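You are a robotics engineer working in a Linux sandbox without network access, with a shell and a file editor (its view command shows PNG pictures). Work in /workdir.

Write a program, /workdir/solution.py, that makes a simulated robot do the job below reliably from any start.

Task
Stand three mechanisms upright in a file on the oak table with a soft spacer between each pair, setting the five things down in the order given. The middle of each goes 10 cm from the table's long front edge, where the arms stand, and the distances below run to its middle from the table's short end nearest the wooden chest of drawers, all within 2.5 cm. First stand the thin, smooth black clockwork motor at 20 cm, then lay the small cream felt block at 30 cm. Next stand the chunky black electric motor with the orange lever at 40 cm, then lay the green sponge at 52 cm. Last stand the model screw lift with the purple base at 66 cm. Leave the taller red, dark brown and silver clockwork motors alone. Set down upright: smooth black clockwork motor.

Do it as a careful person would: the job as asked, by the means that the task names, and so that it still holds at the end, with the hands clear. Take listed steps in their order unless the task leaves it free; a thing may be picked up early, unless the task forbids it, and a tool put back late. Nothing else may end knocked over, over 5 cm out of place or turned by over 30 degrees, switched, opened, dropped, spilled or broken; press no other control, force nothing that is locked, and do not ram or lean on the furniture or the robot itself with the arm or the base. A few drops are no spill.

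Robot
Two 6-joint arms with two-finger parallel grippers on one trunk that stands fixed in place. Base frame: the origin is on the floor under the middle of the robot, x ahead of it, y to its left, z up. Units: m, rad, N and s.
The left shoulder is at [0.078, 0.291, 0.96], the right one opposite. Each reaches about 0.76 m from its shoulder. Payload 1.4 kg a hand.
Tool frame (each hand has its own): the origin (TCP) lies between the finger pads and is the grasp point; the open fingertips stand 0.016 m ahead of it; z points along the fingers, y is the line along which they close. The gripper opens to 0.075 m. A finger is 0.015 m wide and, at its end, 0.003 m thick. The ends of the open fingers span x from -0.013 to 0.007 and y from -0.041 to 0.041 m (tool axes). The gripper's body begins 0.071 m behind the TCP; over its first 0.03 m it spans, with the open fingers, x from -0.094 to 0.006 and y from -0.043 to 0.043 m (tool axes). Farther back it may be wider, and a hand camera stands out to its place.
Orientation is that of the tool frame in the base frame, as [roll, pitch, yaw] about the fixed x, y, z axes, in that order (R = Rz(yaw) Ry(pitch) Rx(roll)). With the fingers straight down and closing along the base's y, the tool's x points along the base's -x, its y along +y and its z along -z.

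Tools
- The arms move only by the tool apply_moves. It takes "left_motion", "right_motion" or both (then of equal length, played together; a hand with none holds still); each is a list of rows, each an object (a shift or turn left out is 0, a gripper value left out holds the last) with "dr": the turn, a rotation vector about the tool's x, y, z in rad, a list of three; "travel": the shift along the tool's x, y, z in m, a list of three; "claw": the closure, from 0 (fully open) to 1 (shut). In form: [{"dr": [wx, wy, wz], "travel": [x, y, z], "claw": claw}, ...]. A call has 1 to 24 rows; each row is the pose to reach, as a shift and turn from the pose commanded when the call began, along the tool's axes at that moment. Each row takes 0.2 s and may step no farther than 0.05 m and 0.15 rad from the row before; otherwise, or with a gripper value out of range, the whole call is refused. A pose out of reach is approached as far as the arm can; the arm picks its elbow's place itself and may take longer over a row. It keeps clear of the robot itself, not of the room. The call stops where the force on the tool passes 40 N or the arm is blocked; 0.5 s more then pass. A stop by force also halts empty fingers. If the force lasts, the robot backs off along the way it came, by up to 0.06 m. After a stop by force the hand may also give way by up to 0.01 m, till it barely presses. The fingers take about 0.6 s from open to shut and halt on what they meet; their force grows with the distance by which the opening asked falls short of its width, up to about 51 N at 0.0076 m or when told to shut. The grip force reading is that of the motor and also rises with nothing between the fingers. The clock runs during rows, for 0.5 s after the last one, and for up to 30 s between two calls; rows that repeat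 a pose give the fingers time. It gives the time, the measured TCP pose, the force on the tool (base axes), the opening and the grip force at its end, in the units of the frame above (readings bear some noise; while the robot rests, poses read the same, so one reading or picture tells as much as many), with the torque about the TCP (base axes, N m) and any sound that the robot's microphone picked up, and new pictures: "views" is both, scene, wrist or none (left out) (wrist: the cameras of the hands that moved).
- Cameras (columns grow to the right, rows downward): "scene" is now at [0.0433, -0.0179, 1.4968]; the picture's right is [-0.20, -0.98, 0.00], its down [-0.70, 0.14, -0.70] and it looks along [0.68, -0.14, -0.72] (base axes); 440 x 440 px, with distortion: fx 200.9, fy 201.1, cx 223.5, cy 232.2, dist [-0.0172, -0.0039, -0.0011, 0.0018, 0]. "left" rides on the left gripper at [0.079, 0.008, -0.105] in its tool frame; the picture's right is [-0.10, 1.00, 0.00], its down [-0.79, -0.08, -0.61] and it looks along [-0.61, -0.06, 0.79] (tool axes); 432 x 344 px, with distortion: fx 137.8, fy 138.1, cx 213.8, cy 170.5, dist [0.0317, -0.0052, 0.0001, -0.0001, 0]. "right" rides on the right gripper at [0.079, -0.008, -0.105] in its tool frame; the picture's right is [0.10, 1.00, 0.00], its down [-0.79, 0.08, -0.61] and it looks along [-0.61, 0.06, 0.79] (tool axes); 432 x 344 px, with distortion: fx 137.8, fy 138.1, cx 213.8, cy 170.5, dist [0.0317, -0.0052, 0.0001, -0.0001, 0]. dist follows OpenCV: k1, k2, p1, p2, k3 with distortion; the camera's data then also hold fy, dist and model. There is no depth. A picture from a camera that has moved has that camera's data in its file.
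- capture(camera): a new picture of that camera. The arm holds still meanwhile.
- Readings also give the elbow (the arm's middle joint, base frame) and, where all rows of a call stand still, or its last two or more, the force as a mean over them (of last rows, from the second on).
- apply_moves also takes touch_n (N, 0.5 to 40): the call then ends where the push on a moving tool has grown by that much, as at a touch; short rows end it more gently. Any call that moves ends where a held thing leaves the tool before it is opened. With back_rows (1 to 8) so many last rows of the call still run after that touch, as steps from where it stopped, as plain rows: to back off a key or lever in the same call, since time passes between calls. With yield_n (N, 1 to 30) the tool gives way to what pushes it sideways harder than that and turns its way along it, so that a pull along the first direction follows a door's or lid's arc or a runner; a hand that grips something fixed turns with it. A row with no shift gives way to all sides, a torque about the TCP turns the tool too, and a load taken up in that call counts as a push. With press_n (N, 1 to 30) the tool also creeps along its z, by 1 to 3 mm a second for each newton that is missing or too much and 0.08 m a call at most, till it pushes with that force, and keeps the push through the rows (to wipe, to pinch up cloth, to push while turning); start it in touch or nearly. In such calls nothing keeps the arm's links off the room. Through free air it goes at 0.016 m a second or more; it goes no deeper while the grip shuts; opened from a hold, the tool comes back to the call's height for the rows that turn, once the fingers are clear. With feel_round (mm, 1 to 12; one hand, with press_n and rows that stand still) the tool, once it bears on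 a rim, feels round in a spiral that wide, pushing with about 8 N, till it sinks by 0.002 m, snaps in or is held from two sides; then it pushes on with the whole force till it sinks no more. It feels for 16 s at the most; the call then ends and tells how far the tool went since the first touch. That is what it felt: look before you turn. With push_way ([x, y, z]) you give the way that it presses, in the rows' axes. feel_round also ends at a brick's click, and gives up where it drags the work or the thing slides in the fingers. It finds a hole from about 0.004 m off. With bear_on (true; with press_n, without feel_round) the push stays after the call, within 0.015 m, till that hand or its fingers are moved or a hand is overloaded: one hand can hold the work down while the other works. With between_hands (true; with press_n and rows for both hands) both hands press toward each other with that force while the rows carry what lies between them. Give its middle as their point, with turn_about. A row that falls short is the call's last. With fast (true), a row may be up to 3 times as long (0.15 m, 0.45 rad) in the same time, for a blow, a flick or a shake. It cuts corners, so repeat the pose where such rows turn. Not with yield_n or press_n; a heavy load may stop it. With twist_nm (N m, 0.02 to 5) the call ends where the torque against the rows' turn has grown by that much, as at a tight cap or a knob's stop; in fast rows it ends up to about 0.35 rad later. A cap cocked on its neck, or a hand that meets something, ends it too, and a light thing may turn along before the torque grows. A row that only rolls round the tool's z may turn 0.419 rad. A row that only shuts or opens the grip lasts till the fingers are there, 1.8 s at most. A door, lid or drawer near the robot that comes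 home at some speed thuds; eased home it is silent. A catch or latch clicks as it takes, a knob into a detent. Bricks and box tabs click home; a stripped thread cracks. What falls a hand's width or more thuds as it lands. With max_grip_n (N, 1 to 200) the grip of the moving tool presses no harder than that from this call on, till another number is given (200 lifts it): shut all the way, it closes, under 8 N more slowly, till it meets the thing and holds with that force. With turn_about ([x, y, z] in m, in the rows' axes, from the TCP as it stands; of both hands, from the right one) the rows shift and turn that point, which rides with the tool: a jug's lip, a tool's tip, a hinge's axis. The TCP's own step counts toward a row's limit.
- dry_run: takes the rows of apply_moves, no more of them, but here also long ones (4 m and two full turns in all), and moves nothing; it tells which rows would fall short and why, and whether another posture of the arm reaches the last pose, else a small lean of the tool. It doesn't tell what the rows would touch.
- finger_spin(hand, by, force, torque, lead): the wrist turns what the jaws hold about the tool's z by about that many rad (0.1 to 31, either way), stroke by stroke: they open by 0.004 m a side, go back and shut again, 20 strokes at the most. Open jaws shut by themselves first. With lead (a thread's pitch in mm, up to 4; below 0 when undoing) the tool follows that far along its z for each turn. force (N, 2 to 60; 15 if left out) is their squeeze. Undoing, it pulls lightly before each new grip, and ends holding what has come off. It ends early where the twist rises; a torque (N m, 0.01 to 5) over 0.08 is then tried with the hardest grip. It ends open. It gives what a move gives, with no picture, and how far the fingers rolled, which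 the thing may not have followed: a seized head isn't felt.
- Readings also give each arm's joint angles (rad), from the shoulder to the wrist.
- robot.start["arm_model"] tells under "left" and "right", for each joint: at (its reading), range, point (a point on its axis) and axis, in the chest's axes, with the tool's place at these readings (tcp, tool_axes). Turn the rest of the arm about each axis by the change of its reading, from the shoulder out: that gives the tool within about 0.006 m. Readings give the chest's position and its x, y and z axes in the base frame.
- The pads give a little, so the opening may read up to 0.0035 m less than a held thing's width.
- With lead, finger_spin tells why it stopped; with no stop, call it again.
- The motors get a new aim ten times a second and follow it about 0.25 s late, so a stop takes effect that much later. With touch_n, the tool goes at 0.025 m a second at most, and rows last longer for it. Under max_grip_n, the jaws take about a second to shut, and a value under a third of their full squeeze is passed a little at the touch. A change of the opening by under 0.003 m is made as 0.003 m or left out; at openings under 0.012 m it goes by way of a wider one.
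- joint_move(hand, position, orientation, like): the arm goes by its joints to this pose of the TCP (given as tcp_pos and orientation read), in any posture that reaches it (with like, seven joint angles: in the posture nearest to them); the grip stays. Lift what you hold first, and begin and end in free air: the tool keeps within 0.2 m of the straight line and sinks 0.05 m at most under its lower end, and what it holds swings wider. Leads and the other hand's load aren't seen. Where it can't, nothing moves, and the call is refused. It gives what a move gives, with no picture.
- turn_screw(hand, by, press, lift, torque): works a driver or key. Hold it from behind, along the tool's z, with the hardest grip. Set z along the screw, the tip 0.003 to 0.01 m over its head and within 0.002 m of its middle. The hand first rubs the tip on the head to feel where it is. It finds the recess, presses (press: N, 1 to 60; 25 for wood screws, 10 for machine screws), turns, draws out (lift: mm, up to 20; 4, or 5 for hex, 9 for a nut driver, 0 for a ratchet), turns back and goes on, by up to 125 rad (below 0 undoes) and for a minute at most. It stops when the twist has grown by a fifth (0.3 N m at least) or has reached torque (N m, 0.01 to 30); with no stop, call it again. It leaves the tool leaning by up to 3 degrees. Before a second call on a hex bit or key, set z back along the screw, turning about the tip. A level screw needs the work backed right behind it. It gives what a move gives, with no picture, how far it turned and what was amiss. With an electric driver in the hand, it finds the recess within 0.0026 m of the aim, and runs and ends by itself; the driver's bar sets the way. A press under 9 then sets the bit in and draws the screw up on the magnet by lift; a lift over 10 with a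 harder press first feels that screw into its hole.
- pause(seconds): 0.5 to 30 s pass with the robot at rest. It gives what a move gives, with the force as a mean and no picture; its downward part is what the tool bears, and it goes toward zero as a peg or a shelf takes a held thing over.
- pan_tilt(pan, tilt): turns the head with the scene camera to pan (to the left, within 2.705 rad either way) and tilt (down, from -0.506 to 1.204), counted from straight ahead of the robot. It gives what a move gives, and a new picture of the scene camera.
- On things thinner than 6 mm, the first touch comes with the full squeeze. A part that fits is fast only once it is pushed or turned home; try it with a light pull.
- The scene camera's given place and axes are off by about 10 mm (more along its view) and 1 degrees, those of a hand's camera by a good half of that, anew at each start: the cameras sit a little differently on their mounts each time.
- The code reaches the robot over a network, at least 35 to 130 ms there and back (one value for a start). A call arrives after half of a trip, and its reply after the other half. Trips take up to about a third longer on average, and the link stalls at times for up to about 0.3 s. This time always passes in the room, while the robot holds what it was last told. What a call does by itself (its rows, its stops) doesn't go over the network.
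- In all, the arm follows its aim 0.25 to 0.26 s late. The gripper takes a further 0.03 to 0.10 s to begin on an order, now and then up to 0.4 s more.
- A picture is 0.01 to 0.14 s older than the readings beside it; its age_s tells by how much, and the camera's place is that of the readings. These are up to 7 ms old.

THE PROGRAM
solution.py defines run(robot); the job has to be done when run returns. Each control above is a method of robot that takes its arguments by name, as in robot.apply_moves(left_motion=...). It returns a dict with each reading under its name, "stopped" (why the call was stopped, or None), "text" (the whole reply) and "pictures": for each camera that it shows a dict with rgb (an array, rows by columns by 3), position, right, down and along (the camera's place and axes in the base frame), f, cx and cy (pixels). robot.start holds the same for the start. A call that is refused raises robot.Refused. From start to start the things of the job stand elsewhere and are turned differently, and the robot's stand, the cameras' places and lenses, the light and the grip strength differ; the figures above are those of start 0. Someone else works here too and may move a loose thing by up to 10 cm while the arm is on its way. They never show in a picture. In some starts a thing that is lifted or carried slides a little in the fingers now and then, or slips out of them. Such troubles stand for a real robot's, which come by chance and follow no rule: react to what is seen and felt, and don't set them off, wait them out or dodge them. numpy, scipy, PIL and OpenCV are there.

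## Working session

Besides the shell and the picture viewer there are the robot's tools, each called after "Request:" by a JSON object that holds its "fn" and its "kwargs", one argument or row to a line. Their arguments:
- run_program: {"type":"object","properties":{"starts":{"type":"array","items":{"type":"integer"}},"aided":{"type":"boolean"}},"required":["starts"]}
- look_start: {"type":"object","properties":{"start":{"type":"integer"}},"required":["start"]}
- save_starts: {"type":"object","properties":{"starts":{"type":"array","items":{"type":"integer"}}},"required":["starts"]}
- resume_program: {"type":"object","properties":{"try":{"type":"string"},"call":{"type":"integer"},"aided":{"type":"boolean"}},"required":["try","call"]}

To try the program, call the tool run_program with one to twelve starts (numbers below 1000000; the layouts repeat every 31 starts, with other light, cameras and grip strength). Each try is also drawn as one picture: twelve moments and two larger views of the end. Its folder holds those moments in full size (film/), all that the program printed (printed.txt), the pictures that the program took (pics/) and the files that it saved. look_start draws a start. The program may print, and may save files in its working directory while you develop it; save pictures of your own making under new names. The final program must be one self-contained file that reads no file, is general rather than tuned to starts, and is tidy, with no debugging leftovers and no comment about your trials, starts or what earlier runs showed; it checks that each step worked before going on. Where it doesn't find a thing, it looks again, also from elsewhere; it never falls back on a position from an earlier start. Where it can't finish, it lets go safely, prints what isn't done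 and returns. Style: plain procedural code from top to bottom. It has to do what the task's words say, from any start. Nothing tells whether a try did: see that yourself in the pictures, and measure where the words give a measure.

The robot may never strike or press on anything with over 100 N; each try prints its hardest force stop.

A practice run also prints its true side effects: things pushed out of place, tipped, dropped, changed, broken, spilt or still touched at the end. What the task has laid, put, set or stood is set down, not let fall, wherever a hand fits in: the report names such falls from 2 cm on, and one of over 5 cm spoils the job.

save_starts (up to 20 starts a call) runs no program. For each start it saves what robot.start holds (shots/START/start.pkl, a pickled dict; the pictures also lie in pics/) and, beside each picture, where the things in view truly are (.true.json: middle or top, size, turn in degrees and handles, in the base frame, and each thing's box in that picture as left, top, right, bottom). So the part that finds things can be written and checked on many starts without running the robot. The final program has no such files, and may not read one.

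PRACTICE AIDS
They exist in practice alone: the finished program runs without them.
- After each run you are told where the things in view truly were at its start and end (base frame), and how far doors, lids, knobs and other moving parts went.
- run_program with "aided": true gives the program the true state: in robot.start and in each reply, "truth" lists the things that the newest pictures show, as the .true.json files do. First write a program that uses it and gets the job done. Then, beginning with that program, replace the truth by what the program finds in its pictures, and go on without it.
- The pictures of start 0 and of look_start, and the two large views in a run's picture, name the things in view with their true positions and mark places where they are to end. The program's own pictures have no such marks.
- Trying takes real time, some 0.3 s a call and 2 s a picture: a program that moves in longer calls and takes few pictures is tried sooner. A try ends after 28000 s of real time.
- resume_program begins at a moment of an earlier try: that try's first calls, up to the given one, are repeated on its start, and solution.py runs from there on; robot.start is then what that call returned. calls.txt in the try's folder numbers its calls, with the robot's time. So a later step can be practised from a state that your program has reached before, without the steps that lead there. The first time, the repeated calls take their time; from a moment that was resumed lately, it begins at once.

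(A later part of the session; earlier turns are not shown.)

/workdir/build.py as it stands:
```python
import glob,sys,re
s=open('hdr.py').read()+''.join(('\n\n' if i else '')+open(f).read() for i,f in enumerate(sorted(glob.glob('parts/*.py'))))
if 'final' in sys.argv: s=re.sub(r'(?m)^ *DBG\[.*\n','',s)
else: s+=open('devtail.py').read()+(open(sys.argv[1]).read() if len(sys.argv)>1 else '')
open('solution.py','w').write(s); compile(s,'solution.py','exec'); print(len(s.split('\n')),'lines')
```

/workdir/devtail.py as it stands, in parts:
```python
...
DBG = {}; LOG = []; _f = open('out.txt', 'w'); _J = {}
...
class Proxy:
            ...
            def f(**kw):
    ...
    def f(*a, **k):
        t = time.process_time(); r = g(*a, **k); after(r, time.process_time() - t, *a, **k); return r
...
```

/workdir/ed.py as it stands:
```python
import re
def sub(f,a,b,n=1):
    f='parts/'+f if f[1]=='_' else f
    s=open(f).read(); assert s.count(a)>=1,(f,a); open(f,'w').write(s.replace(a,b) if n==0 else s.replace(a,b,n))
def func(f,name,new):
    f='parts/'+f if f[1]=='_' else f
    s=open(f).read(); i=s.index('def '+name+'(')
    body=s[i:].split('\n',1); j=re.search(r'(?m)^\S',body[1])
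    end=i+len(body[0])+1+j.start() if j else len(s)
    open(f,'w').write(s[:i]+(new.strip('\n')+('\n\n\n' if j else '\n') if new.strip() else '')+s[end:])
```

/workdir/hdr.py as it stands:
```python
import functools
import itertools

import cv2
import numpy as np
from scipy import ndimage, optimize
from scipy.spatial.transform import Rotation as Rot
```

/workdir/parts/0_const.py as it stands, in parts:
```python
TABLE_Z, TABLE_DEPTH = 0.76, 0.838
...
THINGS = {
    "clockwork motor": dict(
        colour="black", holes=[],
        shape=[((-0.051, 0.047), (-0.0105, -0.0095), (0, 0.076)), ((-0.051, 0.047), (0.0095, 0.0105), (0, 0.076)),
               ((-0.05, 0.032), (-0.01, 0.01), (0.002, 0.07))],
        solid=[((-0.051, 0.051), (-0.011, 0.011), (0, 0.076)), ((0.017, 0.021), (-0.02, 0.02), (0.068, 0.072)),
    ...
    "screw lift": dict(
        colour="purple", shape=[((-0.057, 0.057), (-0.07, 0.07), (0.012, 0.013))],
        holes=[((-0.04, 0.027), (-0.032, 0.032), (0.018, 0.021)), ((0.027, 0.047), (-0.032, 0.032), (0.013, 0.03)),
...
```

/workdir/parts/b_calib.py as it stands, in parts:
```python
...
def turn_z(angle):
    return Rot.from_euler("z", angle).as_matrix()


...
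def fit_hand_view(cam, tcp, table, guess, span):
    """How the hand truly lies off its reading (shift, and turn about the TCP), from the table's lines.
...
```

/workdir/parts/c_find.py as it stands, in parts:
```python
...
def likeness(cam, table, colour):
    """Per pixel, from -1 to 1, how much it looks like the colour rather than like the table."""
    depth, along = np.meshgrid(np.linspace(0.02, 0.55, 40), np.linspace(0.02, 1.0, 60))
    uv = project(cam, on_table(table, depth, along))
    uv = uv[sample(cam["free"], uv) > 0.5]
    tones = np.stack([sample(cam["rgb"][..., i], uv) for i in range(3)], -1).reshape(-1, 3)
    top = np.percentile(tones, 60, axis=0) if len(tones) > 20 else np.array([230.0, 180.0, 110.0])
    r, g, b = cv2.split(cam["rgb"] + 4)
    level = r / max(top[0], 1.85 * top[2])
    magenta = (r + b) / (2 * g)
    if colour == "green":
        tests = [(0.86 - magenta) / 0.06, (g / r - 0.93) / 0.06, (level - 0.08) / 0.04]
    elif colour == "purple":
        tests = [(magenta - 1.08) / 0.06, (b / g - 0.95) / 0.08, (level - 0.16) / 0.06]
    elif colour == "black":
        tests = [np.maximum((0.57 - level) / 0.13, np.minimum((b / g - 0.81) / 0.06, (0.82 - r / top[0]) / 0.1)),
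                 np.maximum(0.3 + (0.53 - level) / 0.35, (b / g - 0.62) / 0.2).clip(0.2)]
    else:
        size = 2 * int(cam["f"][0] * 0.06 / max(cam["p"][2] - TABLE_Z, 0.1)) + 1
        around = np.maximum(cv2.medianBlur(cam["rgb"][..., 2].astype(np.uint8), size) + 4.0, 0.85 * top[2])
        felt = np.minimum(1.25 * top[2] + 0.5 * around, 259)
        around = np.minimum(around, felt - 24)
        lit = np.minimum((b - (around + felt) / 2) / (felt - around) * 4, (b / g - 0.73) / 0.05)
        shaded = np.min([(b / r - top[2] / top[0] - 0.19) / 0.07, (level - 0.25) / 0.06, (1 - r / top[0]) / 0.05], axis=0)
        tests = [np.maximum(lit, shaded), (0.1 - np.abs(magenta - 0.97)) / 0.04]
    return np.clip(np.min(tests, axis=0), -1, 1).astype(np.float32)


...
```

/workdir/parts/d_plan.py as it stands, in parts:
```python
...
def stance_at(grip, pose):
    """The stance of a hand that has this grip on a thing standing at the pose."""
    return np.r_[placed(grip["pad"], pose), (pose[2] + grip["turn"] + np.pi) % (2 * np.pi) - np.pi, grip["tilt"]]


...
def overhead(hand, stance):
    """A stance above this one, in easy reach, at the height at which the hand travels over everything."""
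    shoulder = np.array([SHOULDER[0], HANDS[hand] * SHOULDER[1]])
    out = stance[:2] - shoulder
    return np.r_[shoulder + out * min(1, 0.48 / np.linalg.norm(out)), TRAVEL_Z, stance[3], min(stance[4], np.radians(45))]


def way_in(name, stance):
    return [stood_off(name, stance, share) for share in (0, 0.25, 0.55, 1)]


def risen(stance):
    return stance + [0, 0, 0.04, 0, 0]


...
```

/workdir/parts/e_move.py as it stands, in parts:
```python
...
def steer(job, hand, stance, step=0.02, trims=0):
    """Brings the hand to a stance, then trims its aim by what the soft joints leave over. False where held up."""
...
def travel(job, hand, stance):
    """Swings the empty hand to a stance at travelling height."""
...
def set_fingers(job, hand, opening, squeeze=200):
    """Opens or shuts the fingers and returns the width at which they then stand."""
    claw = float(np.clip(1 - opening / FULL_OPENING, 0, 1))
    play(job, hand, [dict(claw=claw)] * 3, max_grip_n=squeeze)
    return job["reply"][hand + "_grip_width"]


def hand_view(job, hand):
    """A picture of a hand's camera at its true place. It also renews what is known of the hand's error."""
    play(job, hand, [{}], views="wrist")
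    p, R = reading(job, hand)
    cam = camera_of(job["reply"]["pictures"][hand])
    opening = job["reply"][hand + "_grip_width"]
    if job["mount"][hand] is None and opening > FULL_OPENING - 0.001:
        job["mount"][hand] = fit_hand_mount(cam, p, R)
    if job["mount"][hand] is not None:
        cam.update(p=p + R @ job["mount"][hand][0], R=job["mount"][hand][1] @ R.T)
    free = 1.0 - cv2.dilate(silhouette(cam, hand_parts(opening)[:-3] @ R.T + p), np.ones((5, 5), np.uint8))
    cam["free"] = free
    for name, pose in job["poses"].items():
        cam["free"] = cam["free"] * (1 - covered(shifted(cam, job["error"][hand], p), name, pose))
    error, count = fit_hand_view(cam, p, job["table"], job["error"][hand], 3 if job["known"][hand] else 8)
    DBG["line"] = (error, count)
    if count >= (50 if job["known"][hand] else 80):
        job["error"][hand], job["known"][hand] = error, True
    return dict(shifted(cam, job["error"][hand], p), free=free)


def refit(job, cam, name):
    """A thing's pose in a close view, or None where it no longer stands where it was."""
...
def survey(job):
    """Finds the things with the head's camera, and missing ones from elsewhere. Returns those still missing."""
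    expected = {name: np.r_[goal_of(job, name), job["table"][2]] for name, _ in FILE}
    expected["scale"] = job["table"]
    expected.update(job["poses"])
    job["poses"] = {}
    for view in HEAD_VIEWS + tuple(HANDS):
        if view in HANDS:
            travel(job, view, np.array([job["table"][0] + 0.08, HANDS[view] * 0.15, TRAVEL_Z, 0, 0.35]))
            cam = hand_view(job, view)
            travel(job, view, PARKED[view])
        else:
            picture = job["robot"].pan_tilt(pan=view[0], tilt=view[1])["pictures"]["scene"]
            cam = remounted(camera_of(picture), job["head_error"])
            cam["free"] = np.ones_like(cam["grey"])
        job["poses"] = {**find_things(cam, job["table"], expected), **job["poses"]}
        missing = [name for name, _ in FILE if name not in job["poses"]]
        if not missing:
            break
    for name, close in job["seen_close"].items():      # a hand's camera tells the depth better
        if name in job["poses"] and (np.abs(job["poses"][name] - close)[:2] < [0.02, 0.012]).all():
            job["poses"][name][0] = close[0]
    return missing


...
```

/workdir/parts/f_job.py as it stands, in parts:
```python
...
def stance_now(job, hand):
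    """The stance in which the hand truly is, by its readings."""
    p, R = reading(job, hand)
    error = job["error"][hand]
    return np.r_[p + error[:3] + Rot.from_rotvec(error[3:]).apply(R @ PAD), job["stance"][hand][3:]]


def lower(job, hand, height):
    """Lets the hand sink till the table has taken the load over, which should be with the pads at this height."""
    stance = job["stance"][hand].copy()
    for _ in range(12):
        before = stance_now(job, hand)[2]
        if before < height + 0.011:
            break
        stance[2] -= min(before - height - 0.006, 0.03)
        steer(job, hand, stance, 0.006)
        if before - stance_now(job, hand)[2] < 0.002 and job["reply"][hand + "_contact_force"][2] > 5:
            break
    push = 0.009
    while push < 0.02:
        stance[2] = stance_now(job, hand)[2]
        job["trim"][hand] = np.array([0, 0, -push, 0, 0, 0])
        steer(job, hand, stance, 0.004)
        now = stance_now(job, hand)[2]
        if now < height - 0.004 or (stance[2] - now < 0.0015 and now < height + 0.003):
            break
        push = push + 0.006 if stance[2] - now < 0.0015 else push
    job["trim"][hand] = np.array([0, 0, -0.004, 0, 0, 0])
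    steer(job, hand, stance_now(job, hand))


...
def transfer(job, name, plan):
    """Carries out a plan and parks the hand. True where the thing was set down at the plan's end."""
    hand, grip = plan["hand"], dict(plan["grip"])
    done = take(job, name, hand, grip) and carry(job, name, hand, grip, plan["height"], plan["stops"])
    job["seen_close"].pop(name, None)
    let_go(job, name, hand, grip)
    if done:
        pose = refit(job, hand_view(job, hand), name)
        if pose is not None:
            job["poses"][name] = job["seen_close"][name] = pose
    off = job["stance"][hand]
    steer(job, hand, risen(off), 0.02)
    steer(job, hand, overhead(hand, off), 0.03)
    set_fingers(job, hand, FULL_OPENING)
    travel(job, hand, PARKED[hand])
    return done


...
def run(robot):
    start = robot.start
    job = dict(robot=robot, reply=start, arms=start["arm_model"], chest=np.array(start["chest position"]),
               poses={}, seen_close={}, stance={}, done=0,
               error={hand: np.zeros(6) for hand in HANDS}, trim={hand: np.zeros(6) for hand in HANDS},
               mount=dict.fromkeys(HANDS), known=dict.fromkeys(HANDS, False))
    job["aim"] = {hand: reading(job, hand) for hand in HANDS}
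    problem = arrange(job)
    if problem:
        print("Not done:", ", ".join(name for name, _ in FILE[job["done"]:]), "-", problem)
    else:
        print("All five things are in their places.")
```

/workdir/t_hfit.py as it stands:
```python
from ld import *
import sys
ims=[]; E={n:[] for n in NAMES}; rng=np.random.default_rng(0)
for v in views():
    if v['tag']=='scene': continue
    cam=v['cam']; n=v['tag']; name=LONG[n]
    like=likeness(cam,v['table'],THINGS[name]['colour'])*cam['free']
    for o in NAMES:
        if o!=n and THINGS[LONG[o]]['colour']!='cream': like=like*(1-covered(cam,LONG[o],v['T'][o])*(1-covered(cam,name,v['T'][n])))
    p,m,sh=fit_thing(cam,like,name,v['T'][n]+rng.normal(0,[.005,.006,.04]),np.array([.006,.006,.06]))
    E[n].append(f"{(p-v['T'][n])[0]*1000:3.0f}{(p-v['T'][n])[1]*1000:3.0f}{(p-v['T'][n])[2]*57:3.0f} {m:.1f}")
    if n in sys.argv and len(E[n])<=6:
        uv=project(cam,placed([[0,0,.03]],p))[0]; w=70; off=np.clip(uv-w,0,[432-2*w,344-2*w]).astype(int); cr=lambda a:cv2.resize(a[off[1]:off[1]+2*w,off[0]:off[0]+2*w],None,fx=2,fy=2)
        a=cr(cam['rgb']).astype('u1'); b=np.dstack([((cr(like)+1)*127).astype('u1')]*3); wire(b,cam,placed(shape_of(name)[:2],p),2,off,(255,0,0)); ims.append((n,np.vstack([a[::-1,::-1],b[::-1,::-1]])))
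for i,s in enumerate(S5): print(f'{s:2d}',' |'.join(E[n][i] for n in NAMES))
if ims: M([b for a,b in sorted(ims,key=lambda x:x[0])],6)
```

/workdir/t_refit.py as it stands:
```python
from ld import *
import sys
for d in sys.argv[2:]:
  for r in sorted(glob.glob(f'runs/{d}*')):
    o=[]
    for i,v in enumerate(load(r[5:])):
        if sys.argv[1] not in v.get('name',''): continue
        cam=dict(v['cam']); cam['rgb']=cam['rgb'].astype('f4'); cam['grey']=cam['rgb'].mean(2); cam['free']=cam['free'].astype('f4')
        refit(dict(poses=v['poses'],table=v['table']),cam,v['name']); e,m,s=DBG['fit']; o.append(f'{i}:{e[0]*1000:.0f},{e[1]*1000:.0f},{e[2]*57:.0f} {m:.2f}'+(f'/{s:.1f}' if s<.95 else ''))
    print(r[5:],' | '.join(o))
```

View /workdir/v/a.png

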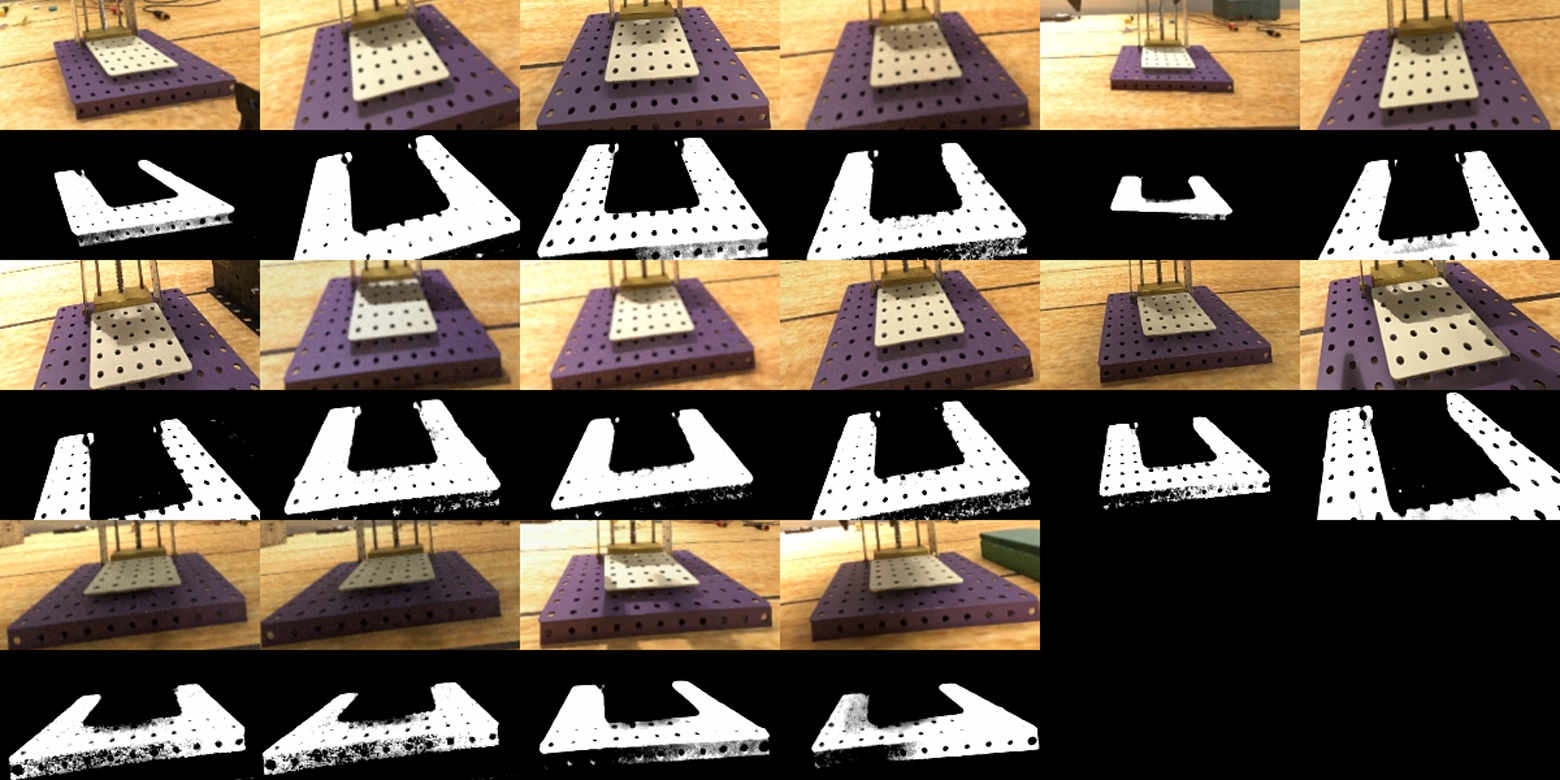

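```bash
cd /workdir && python - <<'E'
from ed import *
sub('c_find.py','tests = [(magenta - 1.08) / 0.06, (b / g - 0.95) / 0.08, (level - 0.16) / 0.06]','tests = [(magenta - 1.08) / 0.06, (b / g - 0.68) / 0.08, (b / r - 0.36) / 0.08, (level - 0.1) / 0.06]')
sub('0_const.py','shape=[((-0.057, 0.057), (-0.07, 0.07), (0.012, 0.013))]','shape=[((-0.057, 0.057), (-0.07, 0.07), (0, 0.013))]')
E
python t_scene.py | cut -c1-130; python t_hfit.py; python t_refit.py lift 012
```

```text
 0 1.6s |   1  -0  -1 0.57 |   1  -0   1 0.64 |   3   1   1 0.72 |   2  -1  -1 0.82 |   2   1   0 0.70 [0.39 0.11 0.  ] 0.85
 1 1.7s |   3  -1  -1 0.45 |   1   0  -1 0.73 |   1   0   1 0.66 |   2   0   0 0.88 |   3   2  -0 0.64 [0.39 0.11 0.  ] 0.87
 2 1.6s |   1  -1  -1 0.51 |   4  -2  -3 0.81 |   0   2  -1 0.68 |   2   1  -0 0.81 |   1   2  -0 0.75 [ 0.39  0.11 -0.  ] 0.88
 3 1.8s |   2  -1   0 0.68 |   2  -2   3 0.77 |   1   1  -1 0.83 |   1  -0   1 0.93 |   3   1   0 0.54 [ 0.39  0.11 -0.  ] 0.86
 4 1.7s |   1  -0  -0 0.62 |  -0  -1   2 0.81 |   2   1   0 0.66 |   3  -0  -0 0.85 |   5   1  -0 0.61 [0.39 0.11 0.  ] 0.88
 5 1.7s |  -5   0  -1 0.52 |   1  -0   1 0.73 |  -2   0   1 0.78 |   0   2   0 0.91 |   4   1   0 0.63 [0.39 0.11 0.01] 0.9
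 9 1.8s |   1   0  -0 0.67 |   1   1   2 0.68 |   0   1  -0 0.77 |   1   0   1 0.92 |   1   2  -0 0.61 [0.39 0.11 0.  ] 0.89
10 1.5s |   4  -1  -1 0.72 |   1   0  -1 0.64 |  -3   1   1 0.85 |   3   0  -0 0.77 |   5   2  -1 0.63 [0.39 0.11 0.  ] 0.85
13 1.8s |   3  -1  -0 0.65 |   0  -0  -2 0.60 |  -1   1  -0 0.75 |   1  -1   1 0.90 |   3   1  -1 0.61 [0.39 0.11 0.  ] 0.79
14 1.8s |  -1   0  -1 0.56 |  -0   0   2 0.79 |   3   2   0 0.75 |  -1   2   0 0.95 |   5   2  -1 0.70 [ 0.39  0.11 -0.  ] 0.9
22 1.8s |   4  -0  -0 0.64 |   0   1   2 0.76 |   2   2   0 0.62 |  -2  -0   2 0.90 |   3   2  -0 0.54 [ 0.39  0.11 -0.01] 0.83
28 1.7s |   3  -0  -0 0.54 |   3   2   1 0.65 |  -1   3   1 0.75 |   5   1   1 0.81 |   5   3  -1 0.54 [0.39 0.11 0.01] 0.8
clock [ 1.4282 -0.1251 -0.4976] [2.3731 0.4054 0.4633]
felt [0.6407 0.0323 1.0047] [1.2173 1.0476 1.7476]
motor [0.5401 0.9989 0.2843] [1.9086 0.6067 0.5961]
sponge [1.609  0.0474 0.3726] [1.8162 0.8318 0.8749]
lift [ 3.1208  1.8008 -0.2292] [1.3014 0.6644 0.5258]
 0   1  1  0 0.7 |  1 -4 -0 0.8 |  4  3  3 0.8 | -3  1  0 1.0 |  2 -0  0 0.9
 1   2 -3 -0 0.7 |  1  0  1 0.9 |  3  1  1 0.8 | -4 -1  0 0.9 | -0 -1  1 0.9
 2   0  8  0 0.7 |  1 -4  0 0.8 |  4 -3  1 0.7 | -2  6  1 0.9 | -0  0  0 0.9
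 3   2 -4 -3 0.6 |  1 -3  1 0.8 | -1  0  1 0.8 | -4 -2  0 0.9 |  1 -1  0 0.8
 4   1 -0 -1 0.7 | -0-10  1 0.9 |  3 -3 -0 0.8 | -5  0  2 0.9 |  8  1 -2 0.8
 5  -2  3 -0 0.7 |  1  2 -0 0.8 | -3  3  1 0.7 | -4  6  1 0.9 |  1  2 -0 0.8
 9   1  2 -0 0.8 | -0  3 -2 0.8 |  3  6  1 0.7 | -0 -1  2 0.7 |  2 -2 -1 0.7
10  -2 -2 -0 0.7 |  1 -3  0 0.9 | -4 -1  0 0.8 | -3  1 -0 0.9 |  2 -0  0 0.8
13   4  0  2 0.6 |  0 -7  0 0.9 | -1 -5  1 0.8 | -4  5  0 0.9 | -1  1  0 0.9
14   2  2  3 0.7 |  0  6 -0 0.8 |  1  3 -0 0.8 | -4  5  1 0.9 |  1 -2  3 0.8
22   1 -1 -0 0.7 |  2 -3  1 0.8 |  2 -4  1 0.8 | -4 -0  0 1.0 |  1 -3 -1 0.9
28   4 -2  0 0.6 |  2 -4  1 0.8 | -5 -2 -0 0.8 | -2 -1  3 0.8 | -0 -0  0 0.9
012_start4 15:2,4,0 0.86 | 16:2,-0,1 0.87 | 17:1,0,0 0.75 | 18:1,-1,-4 0.87
012_start6 17:-1,-4,-3 0.71 | 18:14,-2,12 0.70 | 19:7,11,3 0.52 | 20:3,-0,1 0.77 | 21:7,1,3 0.74 | 22:5,7,0 0.56 | 23:3,1,1 0.77 | 24:6,-3,5 0.65 | 25:3,14,-2 0.51 | 26:4,2,1 0.77 | 27:6,-3,3 0.63 | 28:4,13,-2 0.52 | 29:3,-0,1 0.76 | 30:6,-3,5 0.65 | 31:4,14,-2 0.54 | 32:4,1,1 0.76 | 33:6,-0,2 0.69 | 34:3,10,-3 0.56
```

```bash
cd /workdir && awk '/^plan felt/{c++} c==1' runs/012_start6/out.txt | tail -16; sed -n '/^plan elec/,/^plan screw/p' runs/012_start6/out.txt | grep -v view
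```

```text
 take c62 felt block True held 0.0598 pad[-0 -0 20]
   s66 [531 0 822] miss[1 0 0] trim[4 3 13][0.8 -1.2 0.4] rot[-0.3 0.0 -0.1] F[ 0  0 -2] w59.8 
   s67 [530 -100 822] miss[2 1 5] trim[4 3 13][0.8 -1.2 0.4] rot[0.4 -0.3 0.7] F[ 2  1 -2] w59.8 
   s68 [380 -100 822] miss[3 2 9] trim[4 3 13][0.8 -1.2 0.4] rot[0.3 -0.5 0.6] F[ 4  2 -2] w59.8 
   s70 [380 -100 788] miss[1 -0 2] trim[-0 -0 -0][-0.1 -0.2 -0.1] rot[-0.2 -0.1 0.3] F[1 0 2] w59.8 
 carry c70 True w 0.0598
   s71 [380 -100 790] miss[2 -0 -6] trim[0 0 -9][0.0 0.0 0.0] rot[0.1 -0.3 0.0] F[-1 -1  0] w59.8 
   s72 [380 -100 784] miss[4 1 -0] trim[0 0 -9][0.0 0.0 0.0] rot[0.3 -1.2 -0.3] F[-2 -1  6] w59.8 
   s73 [380 -100 784] miss[9 2 -0] trim[0 0 -15][0.0 0.0 0.0] rot[0.7 -2.5 -0.6] F[-3 -2  8] w59.8 
   s74 [388 -98 784] miss[2 -0 -0] trim[0 0 -4][0.0 0.0 0.0] rot[-0.4 -1.4 -0.3] F[-3  0  2] w59.8 
   s77 [389 -97 837] miss[-0 -1 -1] trim[2 2 5][0.7 -0.4 -0.0] rot[-0.3 0.0 0.0] F[ 0  1 -2] w74.7 
  view7 c78 right err[1 -8 -6][0.0 5.5 -4.4] n55 
  refit felt block d[23 -0][3.0] match 0.80 shown 1.00 
   s79 [389 -97 877] miss[-0 1 0] trim[2 2 5][0.7 -0.4 -0.0] rot[0.4 -0.3 0.1] F[ 0  1 -2] w74.7 
   s80 [389 -97 1010] miss[2 1 -3] trim[2 2 5][0.7 -0.4 -0.0] rot[0.2 0.0 0.2] F[ 0  0 -3] w74.7 
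survey c83 t124 screw[172 678]-0/0.57 scale[392 115]0/0.86 spong[266 323]-1/0.85 clock[102 199]-1/0.63 elect[204 468]-0/0.67 felt [123 302]-86/0.58 
plan electric motor 0s cost 2 left pad[-19 0 58] turn/tilt[0.0 25.0] open65 h12 stops [('[100 400]', 0)]
   s120 [466 68 922] miss[-0 -2 -3] trim[0 0 0][0.0 0.0 0.0] rot[0.2 0.6 -0.5] F[ 5 -4  1] w65.1 
   s122 [466 68 882] miss[-0 -0 -0] trim[-0 3 -6][0.4 0.4 0.4] rot[-0.2 0.1 -0.0] F[-2  0  0] w65.1 
  refit electric motor d[4 3][0.6] match 0.79 shown 1.00 
   s124 [470 68 853] miss[0 -1 -0] trim[-0 3 -6][0.4 0.4 0.4] rot[-0.1 -0.0 0.1] F[-3  2  1] w65.1 
  refit electric motor d[-1 0][-0.1] match 0.83 shown 1.00 
   s126 [469 68 853] miss[0 -0 -2] trim[-0 3 -6][0.4 0.4 0.4] rot[-0.0 0.1 0.2] F[1 0 1] w65.1 
   s128 [469 68 818] miss[0 -0 -0] trim[-1 3 -8][0.4 0.5 0.1] rot[-0.0 0.0 0.3] F[1 1 2] w65.1 
 take c129 electric motor True held 0.0375 pad[-19 0 57]
   s134 [469 68 829] miss[-4 2 -4] trim[16 -7 26][-2.0 -4.6 0.0] rot[0.4 1.2 -0.1] F[ 3 -3 -7] w37.5 
   s135 [361 0 829] miss[5 2 5] trim[16 -7 26][-2.0 -4.6 0.0] rot[0.2 -0.5 -0.5] F[ 5 -4 -6] w37.5 
   s138 [361 0 825] miss[1 0 4] trim[11 -10 16][-2.2 -3.7 0.4] rot[-0.1 -0.7 0.2] F[ 1  1 -3] w37.5 
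 carry c138 True w 0.0375
   s139 [361 0 819] miss[2 -0 7] trim[11 -10 16][-2.2 -3.7 0.4] rot[-0.2 -0.8 0.1] F[ 1 -1 -2] w37.5 
   s140 [361 0 826] miss[-2 4 -9] trim[0 0 -9][0.0 0.0 0.0] rot[0.4 0.3 0.2] F[-1  1  2] w37.5 
   s141 [361 0 817] miss[-2 4 -0] trim[0 0 -9][0.0 0.0 0.0] rot[0.4 0.3 0.2] F[-2  2  5] w37.5 
   s142 [359 4 817] miss[-0 0 0] trim[0 0 -4][0.0 0.0 0.0] rot[0.3 -0.1 0.2] F[ 1 -2  3] w37.5 
   s145 [359 5 880] miss[0 0 -1] trim[1 -2 6][-0.6 -0.3 -0.2] rot[0.3 0.3 0.1] F[ 2 -3 -1] w65.3 
  refit electric motor d[-2 6][-0.4] match 0.73 shown 1.00 
   s147 [359 5 920] miss[0 -0 -1] trim[1 -2 6][-0.6 -0.3 -0.2] rot[0.1 0.6 0.0] F[ 0  0 -3] w65.3 
   s148 [359 5 1010] miss[0 -1 7] trim[1 -2 6][-0.6 -0.3 -0.2] rot[-0.7 -0.1 -0.1] F[-3  4 -4] w65.3 
survey c151 t218 screw[172 678]-0/0.57 scale[392 115]0/0.86 spong[266 323]-1/0.85 clock[102 199]-1/0.62 elect[98 404]-1/0.53 felt [102 299]-96/0.63 
plan sponge 14s cost 13 right pad[-25 0 26] turn/tilt[0.0 40.0] open75 h42 stops [('[266 520]', -1), ('[99 520]', 0)]
   s154 [522 -77 890] miss[-0 3 7] trim[0 0 0][0.0 0.0 0.0] rot[0.6 -0.4 0.4] F[2 2 2] w74.5 
   s156 [522 -77 850] miss[-0 1 -0] trim[-0 -2 -6][-0.5 0.3 -0.2] rot[0.1 -0.1 0.1] F[-1  0  2] w74.5 
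  refit sponge d[-4 -2][0.6] match 0.93 shown 1.00 
   s158 [518 -77 821] miss[1 -0 -0] trim[-0 -2 -6][-0.5 0.3 -0.2] rot[0.1 -0.1 -0.0] F[-2 -1  2] w74.5 
  refit sponge d[-1 1][0.1] match 0.74 shown 1.00 
   s161 [517 -76 821] miss[1 -1 -1] trim[-2 -2 -6][-0.6 0.6 -0.2] rot[-0.0 -0.1 -0.0] F[2 0 2] w74.5 
   s162 [517 -76 786] miss[1 -1 2] trim[-2 -2 -6][-0.6 0.6 -0.2] rot[-0.1 0.0 -0.1] F[0 0 2] w74.5 
 take c163 sponge True held 0.0345 pad[-24 0 28]
   s167 [518 -76 830] miss[1 -1 2] trim[2 3 9][0.8 -1.0 0.1] rot[0.1 -0.1 -0.1] F[ 6  4 -2] w31.7 
   s168 [522 121 830] miss[1 0 8] trim[2 3 9][0.8 -1.0 0.1] rot[0.8 -0.4 0.4] F[-1 -1  0] w31.7 
   s169 [356 120 830] miss[2 2 2] trim[2 3 9][0.8 -1.0 0.1] rot[-0.1 -0.0 0.2] F[ 2  5 -1] w31.7 
   s171 [356 120 796] miss[1 0 2] trim[-1 -1 -5][-0.3 -0.3 -0.1] rot[0.3 -0.2 -0.1] F[-1 -2  1] w31.7 
 carry c171 True w 0.0317
   s172 [356 120 798] miss[1 1 -2] trim[0 0 -9][0.0 0.0 0.0] rot[0.4 -0.2 -0.1] F[ 0 -1  3] w31.7 
   s173 [356 120 795] miss[1 1 -1] trim[0 0 -9][0.0 0.0 0.0] rot[0.4 -0.2 -0.0] F[ 0 -1  2] w31.7 
   s174 [356 120 794] miss[2 2 -3] trim[0 0 -15][0.0 0.0 0.0] rot[0.7 -0.4 0.0] F[-1  0  3] w31.7 
   s175 [356 120 791] miss[2 3 -2] trim[0 0 -15][0.0 0.0 0.0] rot[0.8 -0.5 -0.0] F[ 0 -1  3] w31.7 
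   s176 [356 120 789] miss[2 3 -1] trim[0 0 -15][0.0 0.0 0.0] rot[0.8 -0.6 -0.0] F[-2 -2  4] w32.0 
   s177 [358 124 788] miss[1 -0 3] trim[0 0 -4][0.0 0.0 0.0] rot[0.5 -0.4 -0.2] F[-2 -5  1] w31.7 
   s180 [359 123 852] miss[1 1 1] trim[1 3 10][1.1 -0.3 0.1] rot[-0.0 -0.1 -0.1] F[ 2  3 -1] w74.3 
  refit sponge d[12 1][2.2] match 0.96 shown 1.00 
   s182 [359 123 892] miss[1 0 -1] trim[1 3 10][1.1 -0.3 0.1] rot[-0.5 -0.1 -0.1] F[ 0  0 -3] w74.3 
   s183 [347 106 1010] miss[4 1 7] trim[1 3 10][1.1 -0.3 0.1] rot[0.5 -0.3 -0.0] F[ 0 -4 -3] w74.3 
survey c186 t289 screw[172 678]-0/0.57 scale[392 114]0/0.86 spong[111 514]2/0.91 clock[102 199]-1/0.64 elect[98 404]-2/0.53 felt [102 299]-96/0.60 
plan screw lift 0s cost 5 left pad[38 -30 70] turn/tilt[0.0 68.0] open33 h12 stops [('[99 660]', 0)]
```

```bash
cd /workdir && python - <<'E'
from ed import *
func('f_job.py','take','''
def sight(job, name, hand, first):
    """Looks at a thing with the hand's camera and sets its pose right. False where it is no longer there."""
    before = job["poses"][name]
    pose = refit(job, hand_view(job, hand), name)
    if pose is None:
        return False
    change, ahead = pose - before, turn_z(job["stance"][hand][3])[:, 0]
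    if np.linalg.norm(change[:2]) < 0.014:
        change -= (0.5 if first else 1.0) * (change @ ahead) * ahead     # a low view tells the range poorly
        if first:
            job["error"][hand][1] -= change[1]      # the planks don't show an error along them
            change[1] = 0
    job["poses"][name] = before + change
    return True


def take(job, name, hand, grip):
    """Closes in on a thing by sight and grips it. False where it has moved or the grip isn't right."""
    def way():
        stances = way_in(name, stance_at(grip, job["poses"][name]))
        return [risen(stances[3]), stances[3], stances[2], stances[0]]

    looks = (0, 1) if name == "screw lift" else (1, 2)
    if not travel(job, hand, overhead(hand, way()[1])):
        return False
    set_fingers(job, hand, grip["opening"])
    for i in range(4):
        if not steer(job, hand, way()[i], 0.008 if i else 0.03, 2 if i else 0):
            return False
        if i in looks and not sight(job, name, hand, i == looks[0]):
            return False
        if i == looks[1] and not steer(job, hand, way()[i], 0.008, 3):
            return False
    pose = job["poses"][name]
    pad = (stance_now(job, hand)[:3] - [pose[0], pose[1], TABLE_Z]) @ turn_z(pose[2])
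    across = turn_z(grip["turn"])[:, 1]
    grip["pad"] = pad - across * ((pad - grip["pad"]) @ across)
    grip["held"] = set_fingers(job, hand, 0.0, THINGS[name]["squeeze"])
    return -(0.04 if name == "sponge" else 0.006) < grip["held"] - grip["width"] < 0.006
''')
sub('f_job.py','''        now = stance_now(job, hand)[2]
        if now < height - 0.004 or (stance[2] - now < 0.0015 and now < height + 0.003):
            break
        push = push + 0.006 if stance[2] - now < 0.0015 else push
''','''        now, borne = stance_now(job, hand)[2], job["reply"][hand + "_contact_force"][2] > 4.5
        if now < height - 0.004 or (stance[2] - now < 0.0015 and (borne or now < height + 0.003)):
            break
        push = push + 0.004 if stance[2] - now < 0.0015 else push
''')
sub('e_move.py','''    DBG["line"]''','''    if count < 85:
        error, count = max((error, count), fit_hand_view(cam, p, job["table"], job["error"][hand], 6), key=lambda f: f[1])
    DBG["line"]''')
sub('e_move.py','''    for name, close in job["seen_close"].items():      # a hand's camera tells the depth better
        if name in job["poses"] and (np.abs(job["poses"][name] - close)[:2] < [0.02, 0.012]).all():
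            job["poses"][name][0] = close[0]
''','')
sub('f_job.py','''    job["seen_close"].pop(name, None)
''','')
sub('f_job.py','''    if done:
        pose = refit(job, hand_view(job, hand), name)
        if pose is not None:
            job["poses"][name] = job["seen_close"][name] = pose
''','')
sub('f_job.py','seen_close={}, ','')
E
python build.py
```

```text
1053 lines
```

Request:
{"fn": "run_program", "kwargs": {
  "starts": [6,0,1,2,3,5]
}}

```text
start 6: the program ran to its end; ended at 326 s after 208 calls; force stops 0; side effects: none; picture: runs/013_start6/film.png
truly, at the start (base frame, m): smooth black clockwork motor middle [0.491, -0.179, 0.798], turned 0.0 degrees; table front top [0.41, 0.6, 0.76], turned -90.0 degrees; hard felt polishing block middle [0.53, 0.0, 0.771], turned 0.0 degrees; electric motor middle [0.483, 0.067, 0.792], turned 0.0 degrees; sponge middle [0.547, -0.078, 0.776]; model screw lift middle [0.454, 0.277, 0.831], turned -90.0 degrees; electric motor shaft middle [0.455, 0.054, 0.792], turned to 0.0 degrees (shut 0.0, open 360.0); lift platform middle [0.467, 0.277, 0.781], slid to -0.0 (shut 0.0, open 0.049); smooth black clockwork motor drive shaft middle [0.51, -0.179, 0.83], turned to 0.0 degrees (shut 0.0, open 360.0)
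truly, at the end (base frame, m): smooth black clockwork motor middle [0.379, -0.2, 0.798], turned 0.0 degrees; table front top [0.41, 0.6, 0.76], turned -90.0 degrees; hard felt polishing block middle [0.397, -0.1, 0.771], turned -86.0 degrees; electric motor middle [0.373, 0.001, 0.792], turned 0.0 degrees; sponge middle [0.386, 0.12, 0.776]; model screw lift middle [0.383, 0.259, 0.831], turned -91.0 degrees
truly, parts that move: electric motor shaft turns from 0 (shut) to 360 (open) degrees: 0 at the start, 0 to 0 on the way, 0 at the end; lift platform slides from 0 (shut) to 49 (open) mm: -0 at the start, -0 to -0 on the way, 0 at the end; smooth black clockwork motor drive shaft turns from 0 (shut) to 360 (open) degrees: 0 at the start, 0 to 0 on the way, -0 at the end; lift screw crank turns from 0 (shut) to 2160 (open) degrees: -0 at the start, -0 to 0.1 on the way, 0 at the end; kitchen scale tare button slides from 0 (shut) to 2 (open) mm: -0 at the start, -0 to -0 on the way, -0 at the end; electric motor reversing lever turns from 0 (shut) to 28 (open) degrees: 0 at the start, 0 to 0 on the way, 0 at the end; outer terminal nut turns from 0 (shut) to 360 (open) degrees: -0 at the start, -0 to -0 on the way, -0 at the end; smooth black motor brake lever turns from 0 (shut) to -22 (open) degrees: 0 at the start, 0 to 0 on the way, 0 at the end
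All five things are in their places.

start 0: the program ran to its end; ended at 308 s after 180 calls; force stops 0; side effects: none; picture: runs/013_start0/film.png
truly, at the start (base frame, m): smooth black clockwork motor middle [0.473, -0.196, 0.798], turned 0.0 degrees; table front top [0.46, 0.55, 0.76], turned -90.0 degrees; hard felt polishing block middle [0.466, -0.028, 0.771], turned 80.0 degrees; electric motor middle [0.547, 0.086, 0.792], turned 0.0 degrees; sponge middle [0.686, -0.168, 0.776]; model screw lift middle [0.681, 0.187, 0.831], turned -90.0 degrees; smooth black clockwork motor drive shaft middle [0.492, -0.197, 0.83], turned to 0.0 degrees (shut 0.0, open 360.0); lift screw crank middle [0.718, 0.173, 0.878], turned to -0.0 degrees (shut 0.0, open 2160.0)
truly, at the end (base frame, m): smooth black clockwork motor middle [0.43, -0.249, 0.798], turned 0.0 degrees; table front top [0.46, 0.55, 0.76], turned -90.0 degrees; hard felt polishing block middle [0.432, -0.15, 0.771], turned 90.0 degrees; electric motor middle [0.428, -0.047, 0.792], turned -1.0 degrees; sponge middle [0.435, 0.064, 0.776]; model screw lift middle [0.432, 0.21, 0.831], turned -88.0 degrees
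truly, parts that move: smooth black clockwork motor drive shaft turns from 0 (shut) to 360 (open) degrees: 0 at the start, 0 to 0 on the way, 0 at the end; lift screw crank turns from 0 (shut) to 2160 (open) degrees: -0 at the start, -0 to -0 on the way, -0 at the end; lift platform slides from 0 (shut) to 49 (open) mm: -0 at the start, -0 to -0 on the way, -0 at the end; kitchen scale tare button slides from 0 (shut) to 2 (open) mm: -0 at the start, -0 to -0 on the way, -0 at the end; electric motor shaft turns from 0 (shut) to 360 (open) degrees: 0 at the start, 0 to 0 on the way, -0 at the end; electric motor reversing lever turns from 0 (shut) to 28 (open) degrees: 0 at the start, 0 to 0 on the way, 0 at the end; smooth black motor brake lever turns from 0 (shut) to -22 (open) degrees: 0 at the start, 0 to 0 on the way, 0 at the end; speed knob turns from 0 (shut) to 270 (open) degrees: 0 at the start, 0 to 0 on the way, 0 at the end
All five things are in their places.

start 1: the program ran to its end; ended at 305 s after 183 calls; force stops 0; side effects: none; picture: runs/013_start1/film.png
truly, at the start (base frame, m): smooth black clockwork motor middle [0.504, -0.111, 0.798], turned 0.0 degrees; table front top [0.41, 0.65, 0.76], turned -90.0 degrees; hard felt polishing block middle [0.491, 0.027, 0.771], turned 12.0 degrees; electric motor middle [0.479, 0.107, 0.792], turned 0.0 degrees; sponge middle [0.635, -0.064, 0.776]; model screw lift middle [0.611, 0.39, 0.831], turned -90.0 degrees; electric motor shaft middle [0.451, 0.094, 0.792], turned to 0.0 degrees (shut 0.0, open 360.0); lift platform middle [0.624, 0.39, 0.781], slid to -0.0 (shut 0.0, open 0.049); smooth black clockwork motor drive shaft middle [0.523, -0.111, 0.83], turned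 to 0.0 degrees (shut 0.0, open 360.0)
truly, at the end (base frame, m): smooth black clockwork motor middle [0.381, -0.15, 0.798], turned 0.0 degrees; table front top [0.41, 0.65, 0.76], turned -90.0 degrees; hard felt polishing block middle [0.384, -0.051, 0.771], turned 0.0 degrees; electric motor middle [0.377, 0.053, 0.792], turned 0.0 degrees; sponge middle [0.378, 0.172, 0.776]; model screw lift middle [0.395, 0.309, 0.831], turned -89.0 degrees; lift screw crank middle [0.432, 0.295, 0.878], turned to -0.0 degrees (shut 0.0, open 2160.0); lift platform middle [0.408, 0.309, 0.781], slid to -0.0 (shut 0.0, open 0.049)
truly, parts that move: electric motor shaft turns from 0 (shut) to 360 (open) degrees: 0 at the start, 0 to 0 on the way, 0 at the end; lift platform slides from 0 (shut) to 49 (open) mm: -0 at the start, -0 to -0 on the way, -0 at the end; smooth black clockwork motor drive shaft turns from 0 (shut) to 360 (open) degrees: 0 at the start, 0 to 0 on the way, 0 at the end; lift screw crank turns from 0 (shut) to 2160 (open) degrees: -0 at the start, -0 to 0.1 on the way, -0 at the end; kitchen scale tare button slides from 0 (shut) to 2 (open) mm: -0 at the start, -0 to -0 on the way, -0 at the end; electric motor reversing lever turns from 0 (shut) to 28 (open) degrees: 0 at the start, 0 to 0 on the way, 0 at the end; outer terminal nut turns from 0 (shut) to 360 (open) degrees: -0 at the start, -0 to -0 on the way, -0 at the end; speed knob turns from 0 (shut) to 270 (open) degrees: 0 at the start, 0 to 0 on the way, 0 at the end
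All five things are in their places.

start 2: the program ran to its end; ended at 312 s after 184 calls; force stops 0; side effects: none; picture: runs/013_start2/film.png
truly, at the start (base frame, m): smooth black clockwork motor middle [0.416, -0.119, 0.798], turned 0.0 degrees; table front top [0.41, 0.6, 0.76], turned -90.0 degrees; hard felt polishing block middle [0.477, -0.03, 0.771], turned 3.0 degrees; electric motor middle [0.46, 0.078, 0.792], turned 0.0 degrees; sponge middle [0.642, -0.095, 0.776]; model screw lift middle [0.536, 0.256, 0.831], turned -90.0 degrees; knurled brush cap middle [0.432, 0.066, 0.814], turned 0.0 degrees; lift screw crank middle [0.573, 0.242, 0.878], turned to -0.0 degrees (shut 0.0, open 2160.0); lift platform middle [0.549, 0.256, 0.781], slid to -0.0 (shut 0.0, open 0.049); smooth black clockwork motor drive shaft middle [0.435, -0.12, 0.83], turned to 0.0 degrees (shut 0.0, open 360.0)
truly, at the end (base frame, m): smooth black clockwork motor middle [0.379, -0.196, 0.798], turned 1.0 degrees; table front top [0.41, 0.6, 0.76], turned -90.0 degrees; hard felt polishing block middle [0.379, -0.099, 0.771], turned 0.0 degrees; electric motor middle [0.377, 0.001, 0.792], turned 0.0 degrees; sponge middle [0.39, 0.112, 0.776]; model screw lift middle [0.382, 0.258, 0.831], turned -90.0 degrees; lift screw crank middle [0.419, 0.244, 0.878], turned to -0.0 degrees (shut 0.0, open 2160.0)
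truly, parts that move: lift screw crank turns from 0 (shut) to 2160 (open) degrees: -0 at the start, -0 to -0 on the way, -0 at the end; lift platform slides from 0 (shut) to 49 (open) mm: -0 at the start, -0 to -0 on the way, -0 at the end; smooth black clockwork motor drive shaft turns from 0 (shut) to 360 (open) degrees: 0 at the start, 0 to 0 on the way, 0 at the end; kitchen scale tare button slides from 0 (shut) to 2 (open) mm: -0 at the start, -0 to -0 on the way, -0 at the end; electric motor shaft turns from 0 (shut) to 360 (open) degrees: 0 at the start, 0 to 0 on the way, -0 at the end; electric motor reversing lever turns from 0 (shut) to 28 (open) degrees: 0 at the start, 0 to 0 on the way, 0 at the end; smooth black motor reversing lever turns from 0 (shut) to -20 (open) degrees: 0 at the start, 0 to 0 on the way, 0 at the end; speed knob turns from 0 (shut) to 270 (open) degrees: 0 at the start, 0 to 0 on the way, 0 at the end
All five things are in their places.

start 3: the program ran to its end; ended at 281 s after 177 calls; force stops 0; side effects: none; picture: runs/013_start3/film.png
truly, at the start (base frame, m): smooth black clockwork motor middle [0.518, -0.184, 0.798], turned 0.0 degrees; table front top [0.46, 0.6, 0.76], turned -90.0 degrees; hard felt polishing block middle [0.452, 0.009, 0.771], turned -89.0 degrees; electric motor middle [0.516, 0.184, 0.792], turned 0.0 degrees; sponge middle [0.563, -0.092, 0.776]; model screw lift middle [0.56, 0.357, 0.831], turned -90.0 degrees; electric motor shaft middle [0.488, 0.171, 0.792], turned to 0.0 degrees (shut 0.0, open 360.0); lift platform middle [0.573, 0.357, 0.781], slid to -0.0 (shut 0.0, open 0.049)
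truly, at the end (base frame, m): smooth black clockwork motor middle [0.432, -0.2, 0.798], turned 0.0 degrees; table front top [0.46, 0.6, 0.76], turned -90.0 degrees; hard felt polishing block middle [0.435, -0.099, 0.771], turned -90.0 degrees; electric motor middle [0.432, 0.002, 0.792], turned 0.0 degrees; sponge middle [0.433, 0.122, 0.776]; model screw lift middle [0.432, 0.259, 0.831], turned -91.0 degrees
truly, parts that move: electric motor shaft turns from 0 (shut) to 360 (open) degrees: 0 at the start, 0 to 0 on the way, 0 at the end; lift platform slides from 0 (shut) to 49 (open) mm: -0 at the start, -0 to -0 on the way, -0 at the end; lift screw crank turns from 0 (shut) to 2160 (open) degrees: -0 at the start, -0 to -0 on the way, -0 at the end; smooth black clockwork motor drive shaft turns from 0 (shut) to 360 (open) degrees: 0 at the start, 0 to 0 on the way, 0 at the end; kitchen scale tare button slides from 0 (shut) to 2 (open) mm: -0 at the start, -0 to -0 on the way, -0 at the end; electric motor reversing lever turns from 0 (shut) to 28 (open) degrees: 0 at the start, 0 to 0 on the way, 0 at the end; outer terminal nut turns from 0 (shut) to 360 (open) degrees: -0 at the start, -0 to -0 on the way, 0 at the end; speed knob turns from 0 (shut) to 270 (open) degrees: 0 at the start, 0 to 0 on the way, 0 at the end
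All five things are in their places.

start 5: the program ran to its end; ended at 249 s after 157 calls; force stops 0; side effects: none; picture: runs/013_start5/film.png
truly, at the start (base frame, m): smooth black clockwork motor middle [0.51, -0.083, 0.798], turned 0.0 degrees; table front top [0.41, 0.65, 0.76], turned -90.0 degrees; hard felt polishing block middle [0.53, 0.05, 0.771], turned 0.0 degrees; electric motor middle [0.51, 0.122, 0.792], turned 0.0 degrees; sponge middle [0.56, -0.023, 0.776]; model screw lift middle [0.627, 0.275, 0.831], turned -90.0 degrees; electric motor shaft middle [0.482, 0.109, 0.792], turned to 0.0 degrees (shut 0.0, open 360.0); smooth black clockwork motor drive shaft middle [0.529, -0.084, 0.83], turned to 0.0 degrees (shut 0.0, open 360.0); lift screw crank middle [0.664, 0.261, 0.878], turned to -0.0 degrees (shut 0.0, open 2160.0); lift platform middle [0.64, 0.275, 0.781], slid to -0.0 (shut 0.0, open 0.049)
truly, at the end (base frame, m): smooth black clockwork motor middle [0.385, -0.151, 0.798], turned 0.0 degrees; table front top [0.41, 0.65, 0.76], turned -90.0 degrees; hard felt polishing block middle [0.385, -0.049, 0.771], turned -90.0 degrees; electric motor middle [0.51, 0.122, 0.792], turned 0.0 degrees; sponge middle [0.56, -0.023, 0.776]; model screw lift middle [0.627, 0.275, 0.831], turned -90.0 degrees
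truly, parts that move: electric motor shaft turns from 0 (shut) to 360 (open) degrees: 0 at the start, 0 to 0 on the way, 0 at the end; smooth black clockwork motor drive shaft turns from 0 (shut) to 360 (open) degrees: 0 at the start, 0 to 0 on the way, -0 at the end; lift screw crank turns from 0 (shut) to 2160 (open) degrees: -0 at the start, -0 to -0 on the way, -0 at the end; lift platform slides from 0 (shut) to 49 (open) mm: -0 at the start, -0 to -0 on the way, -0 at the end; kitchen scale tare button slides from 0 (shut) to 2 (open) mm: -0 at the start, -0 to -0 on the way, -0 at the end; electric motor reversing lever turns from 0 (shut) to 28 (open) degrees: 0 at the start, 0 to 0 on the way, 0 at the end
Not done: electric motor, sponge, screw lift - the electric motor wouldn't go to its place
```

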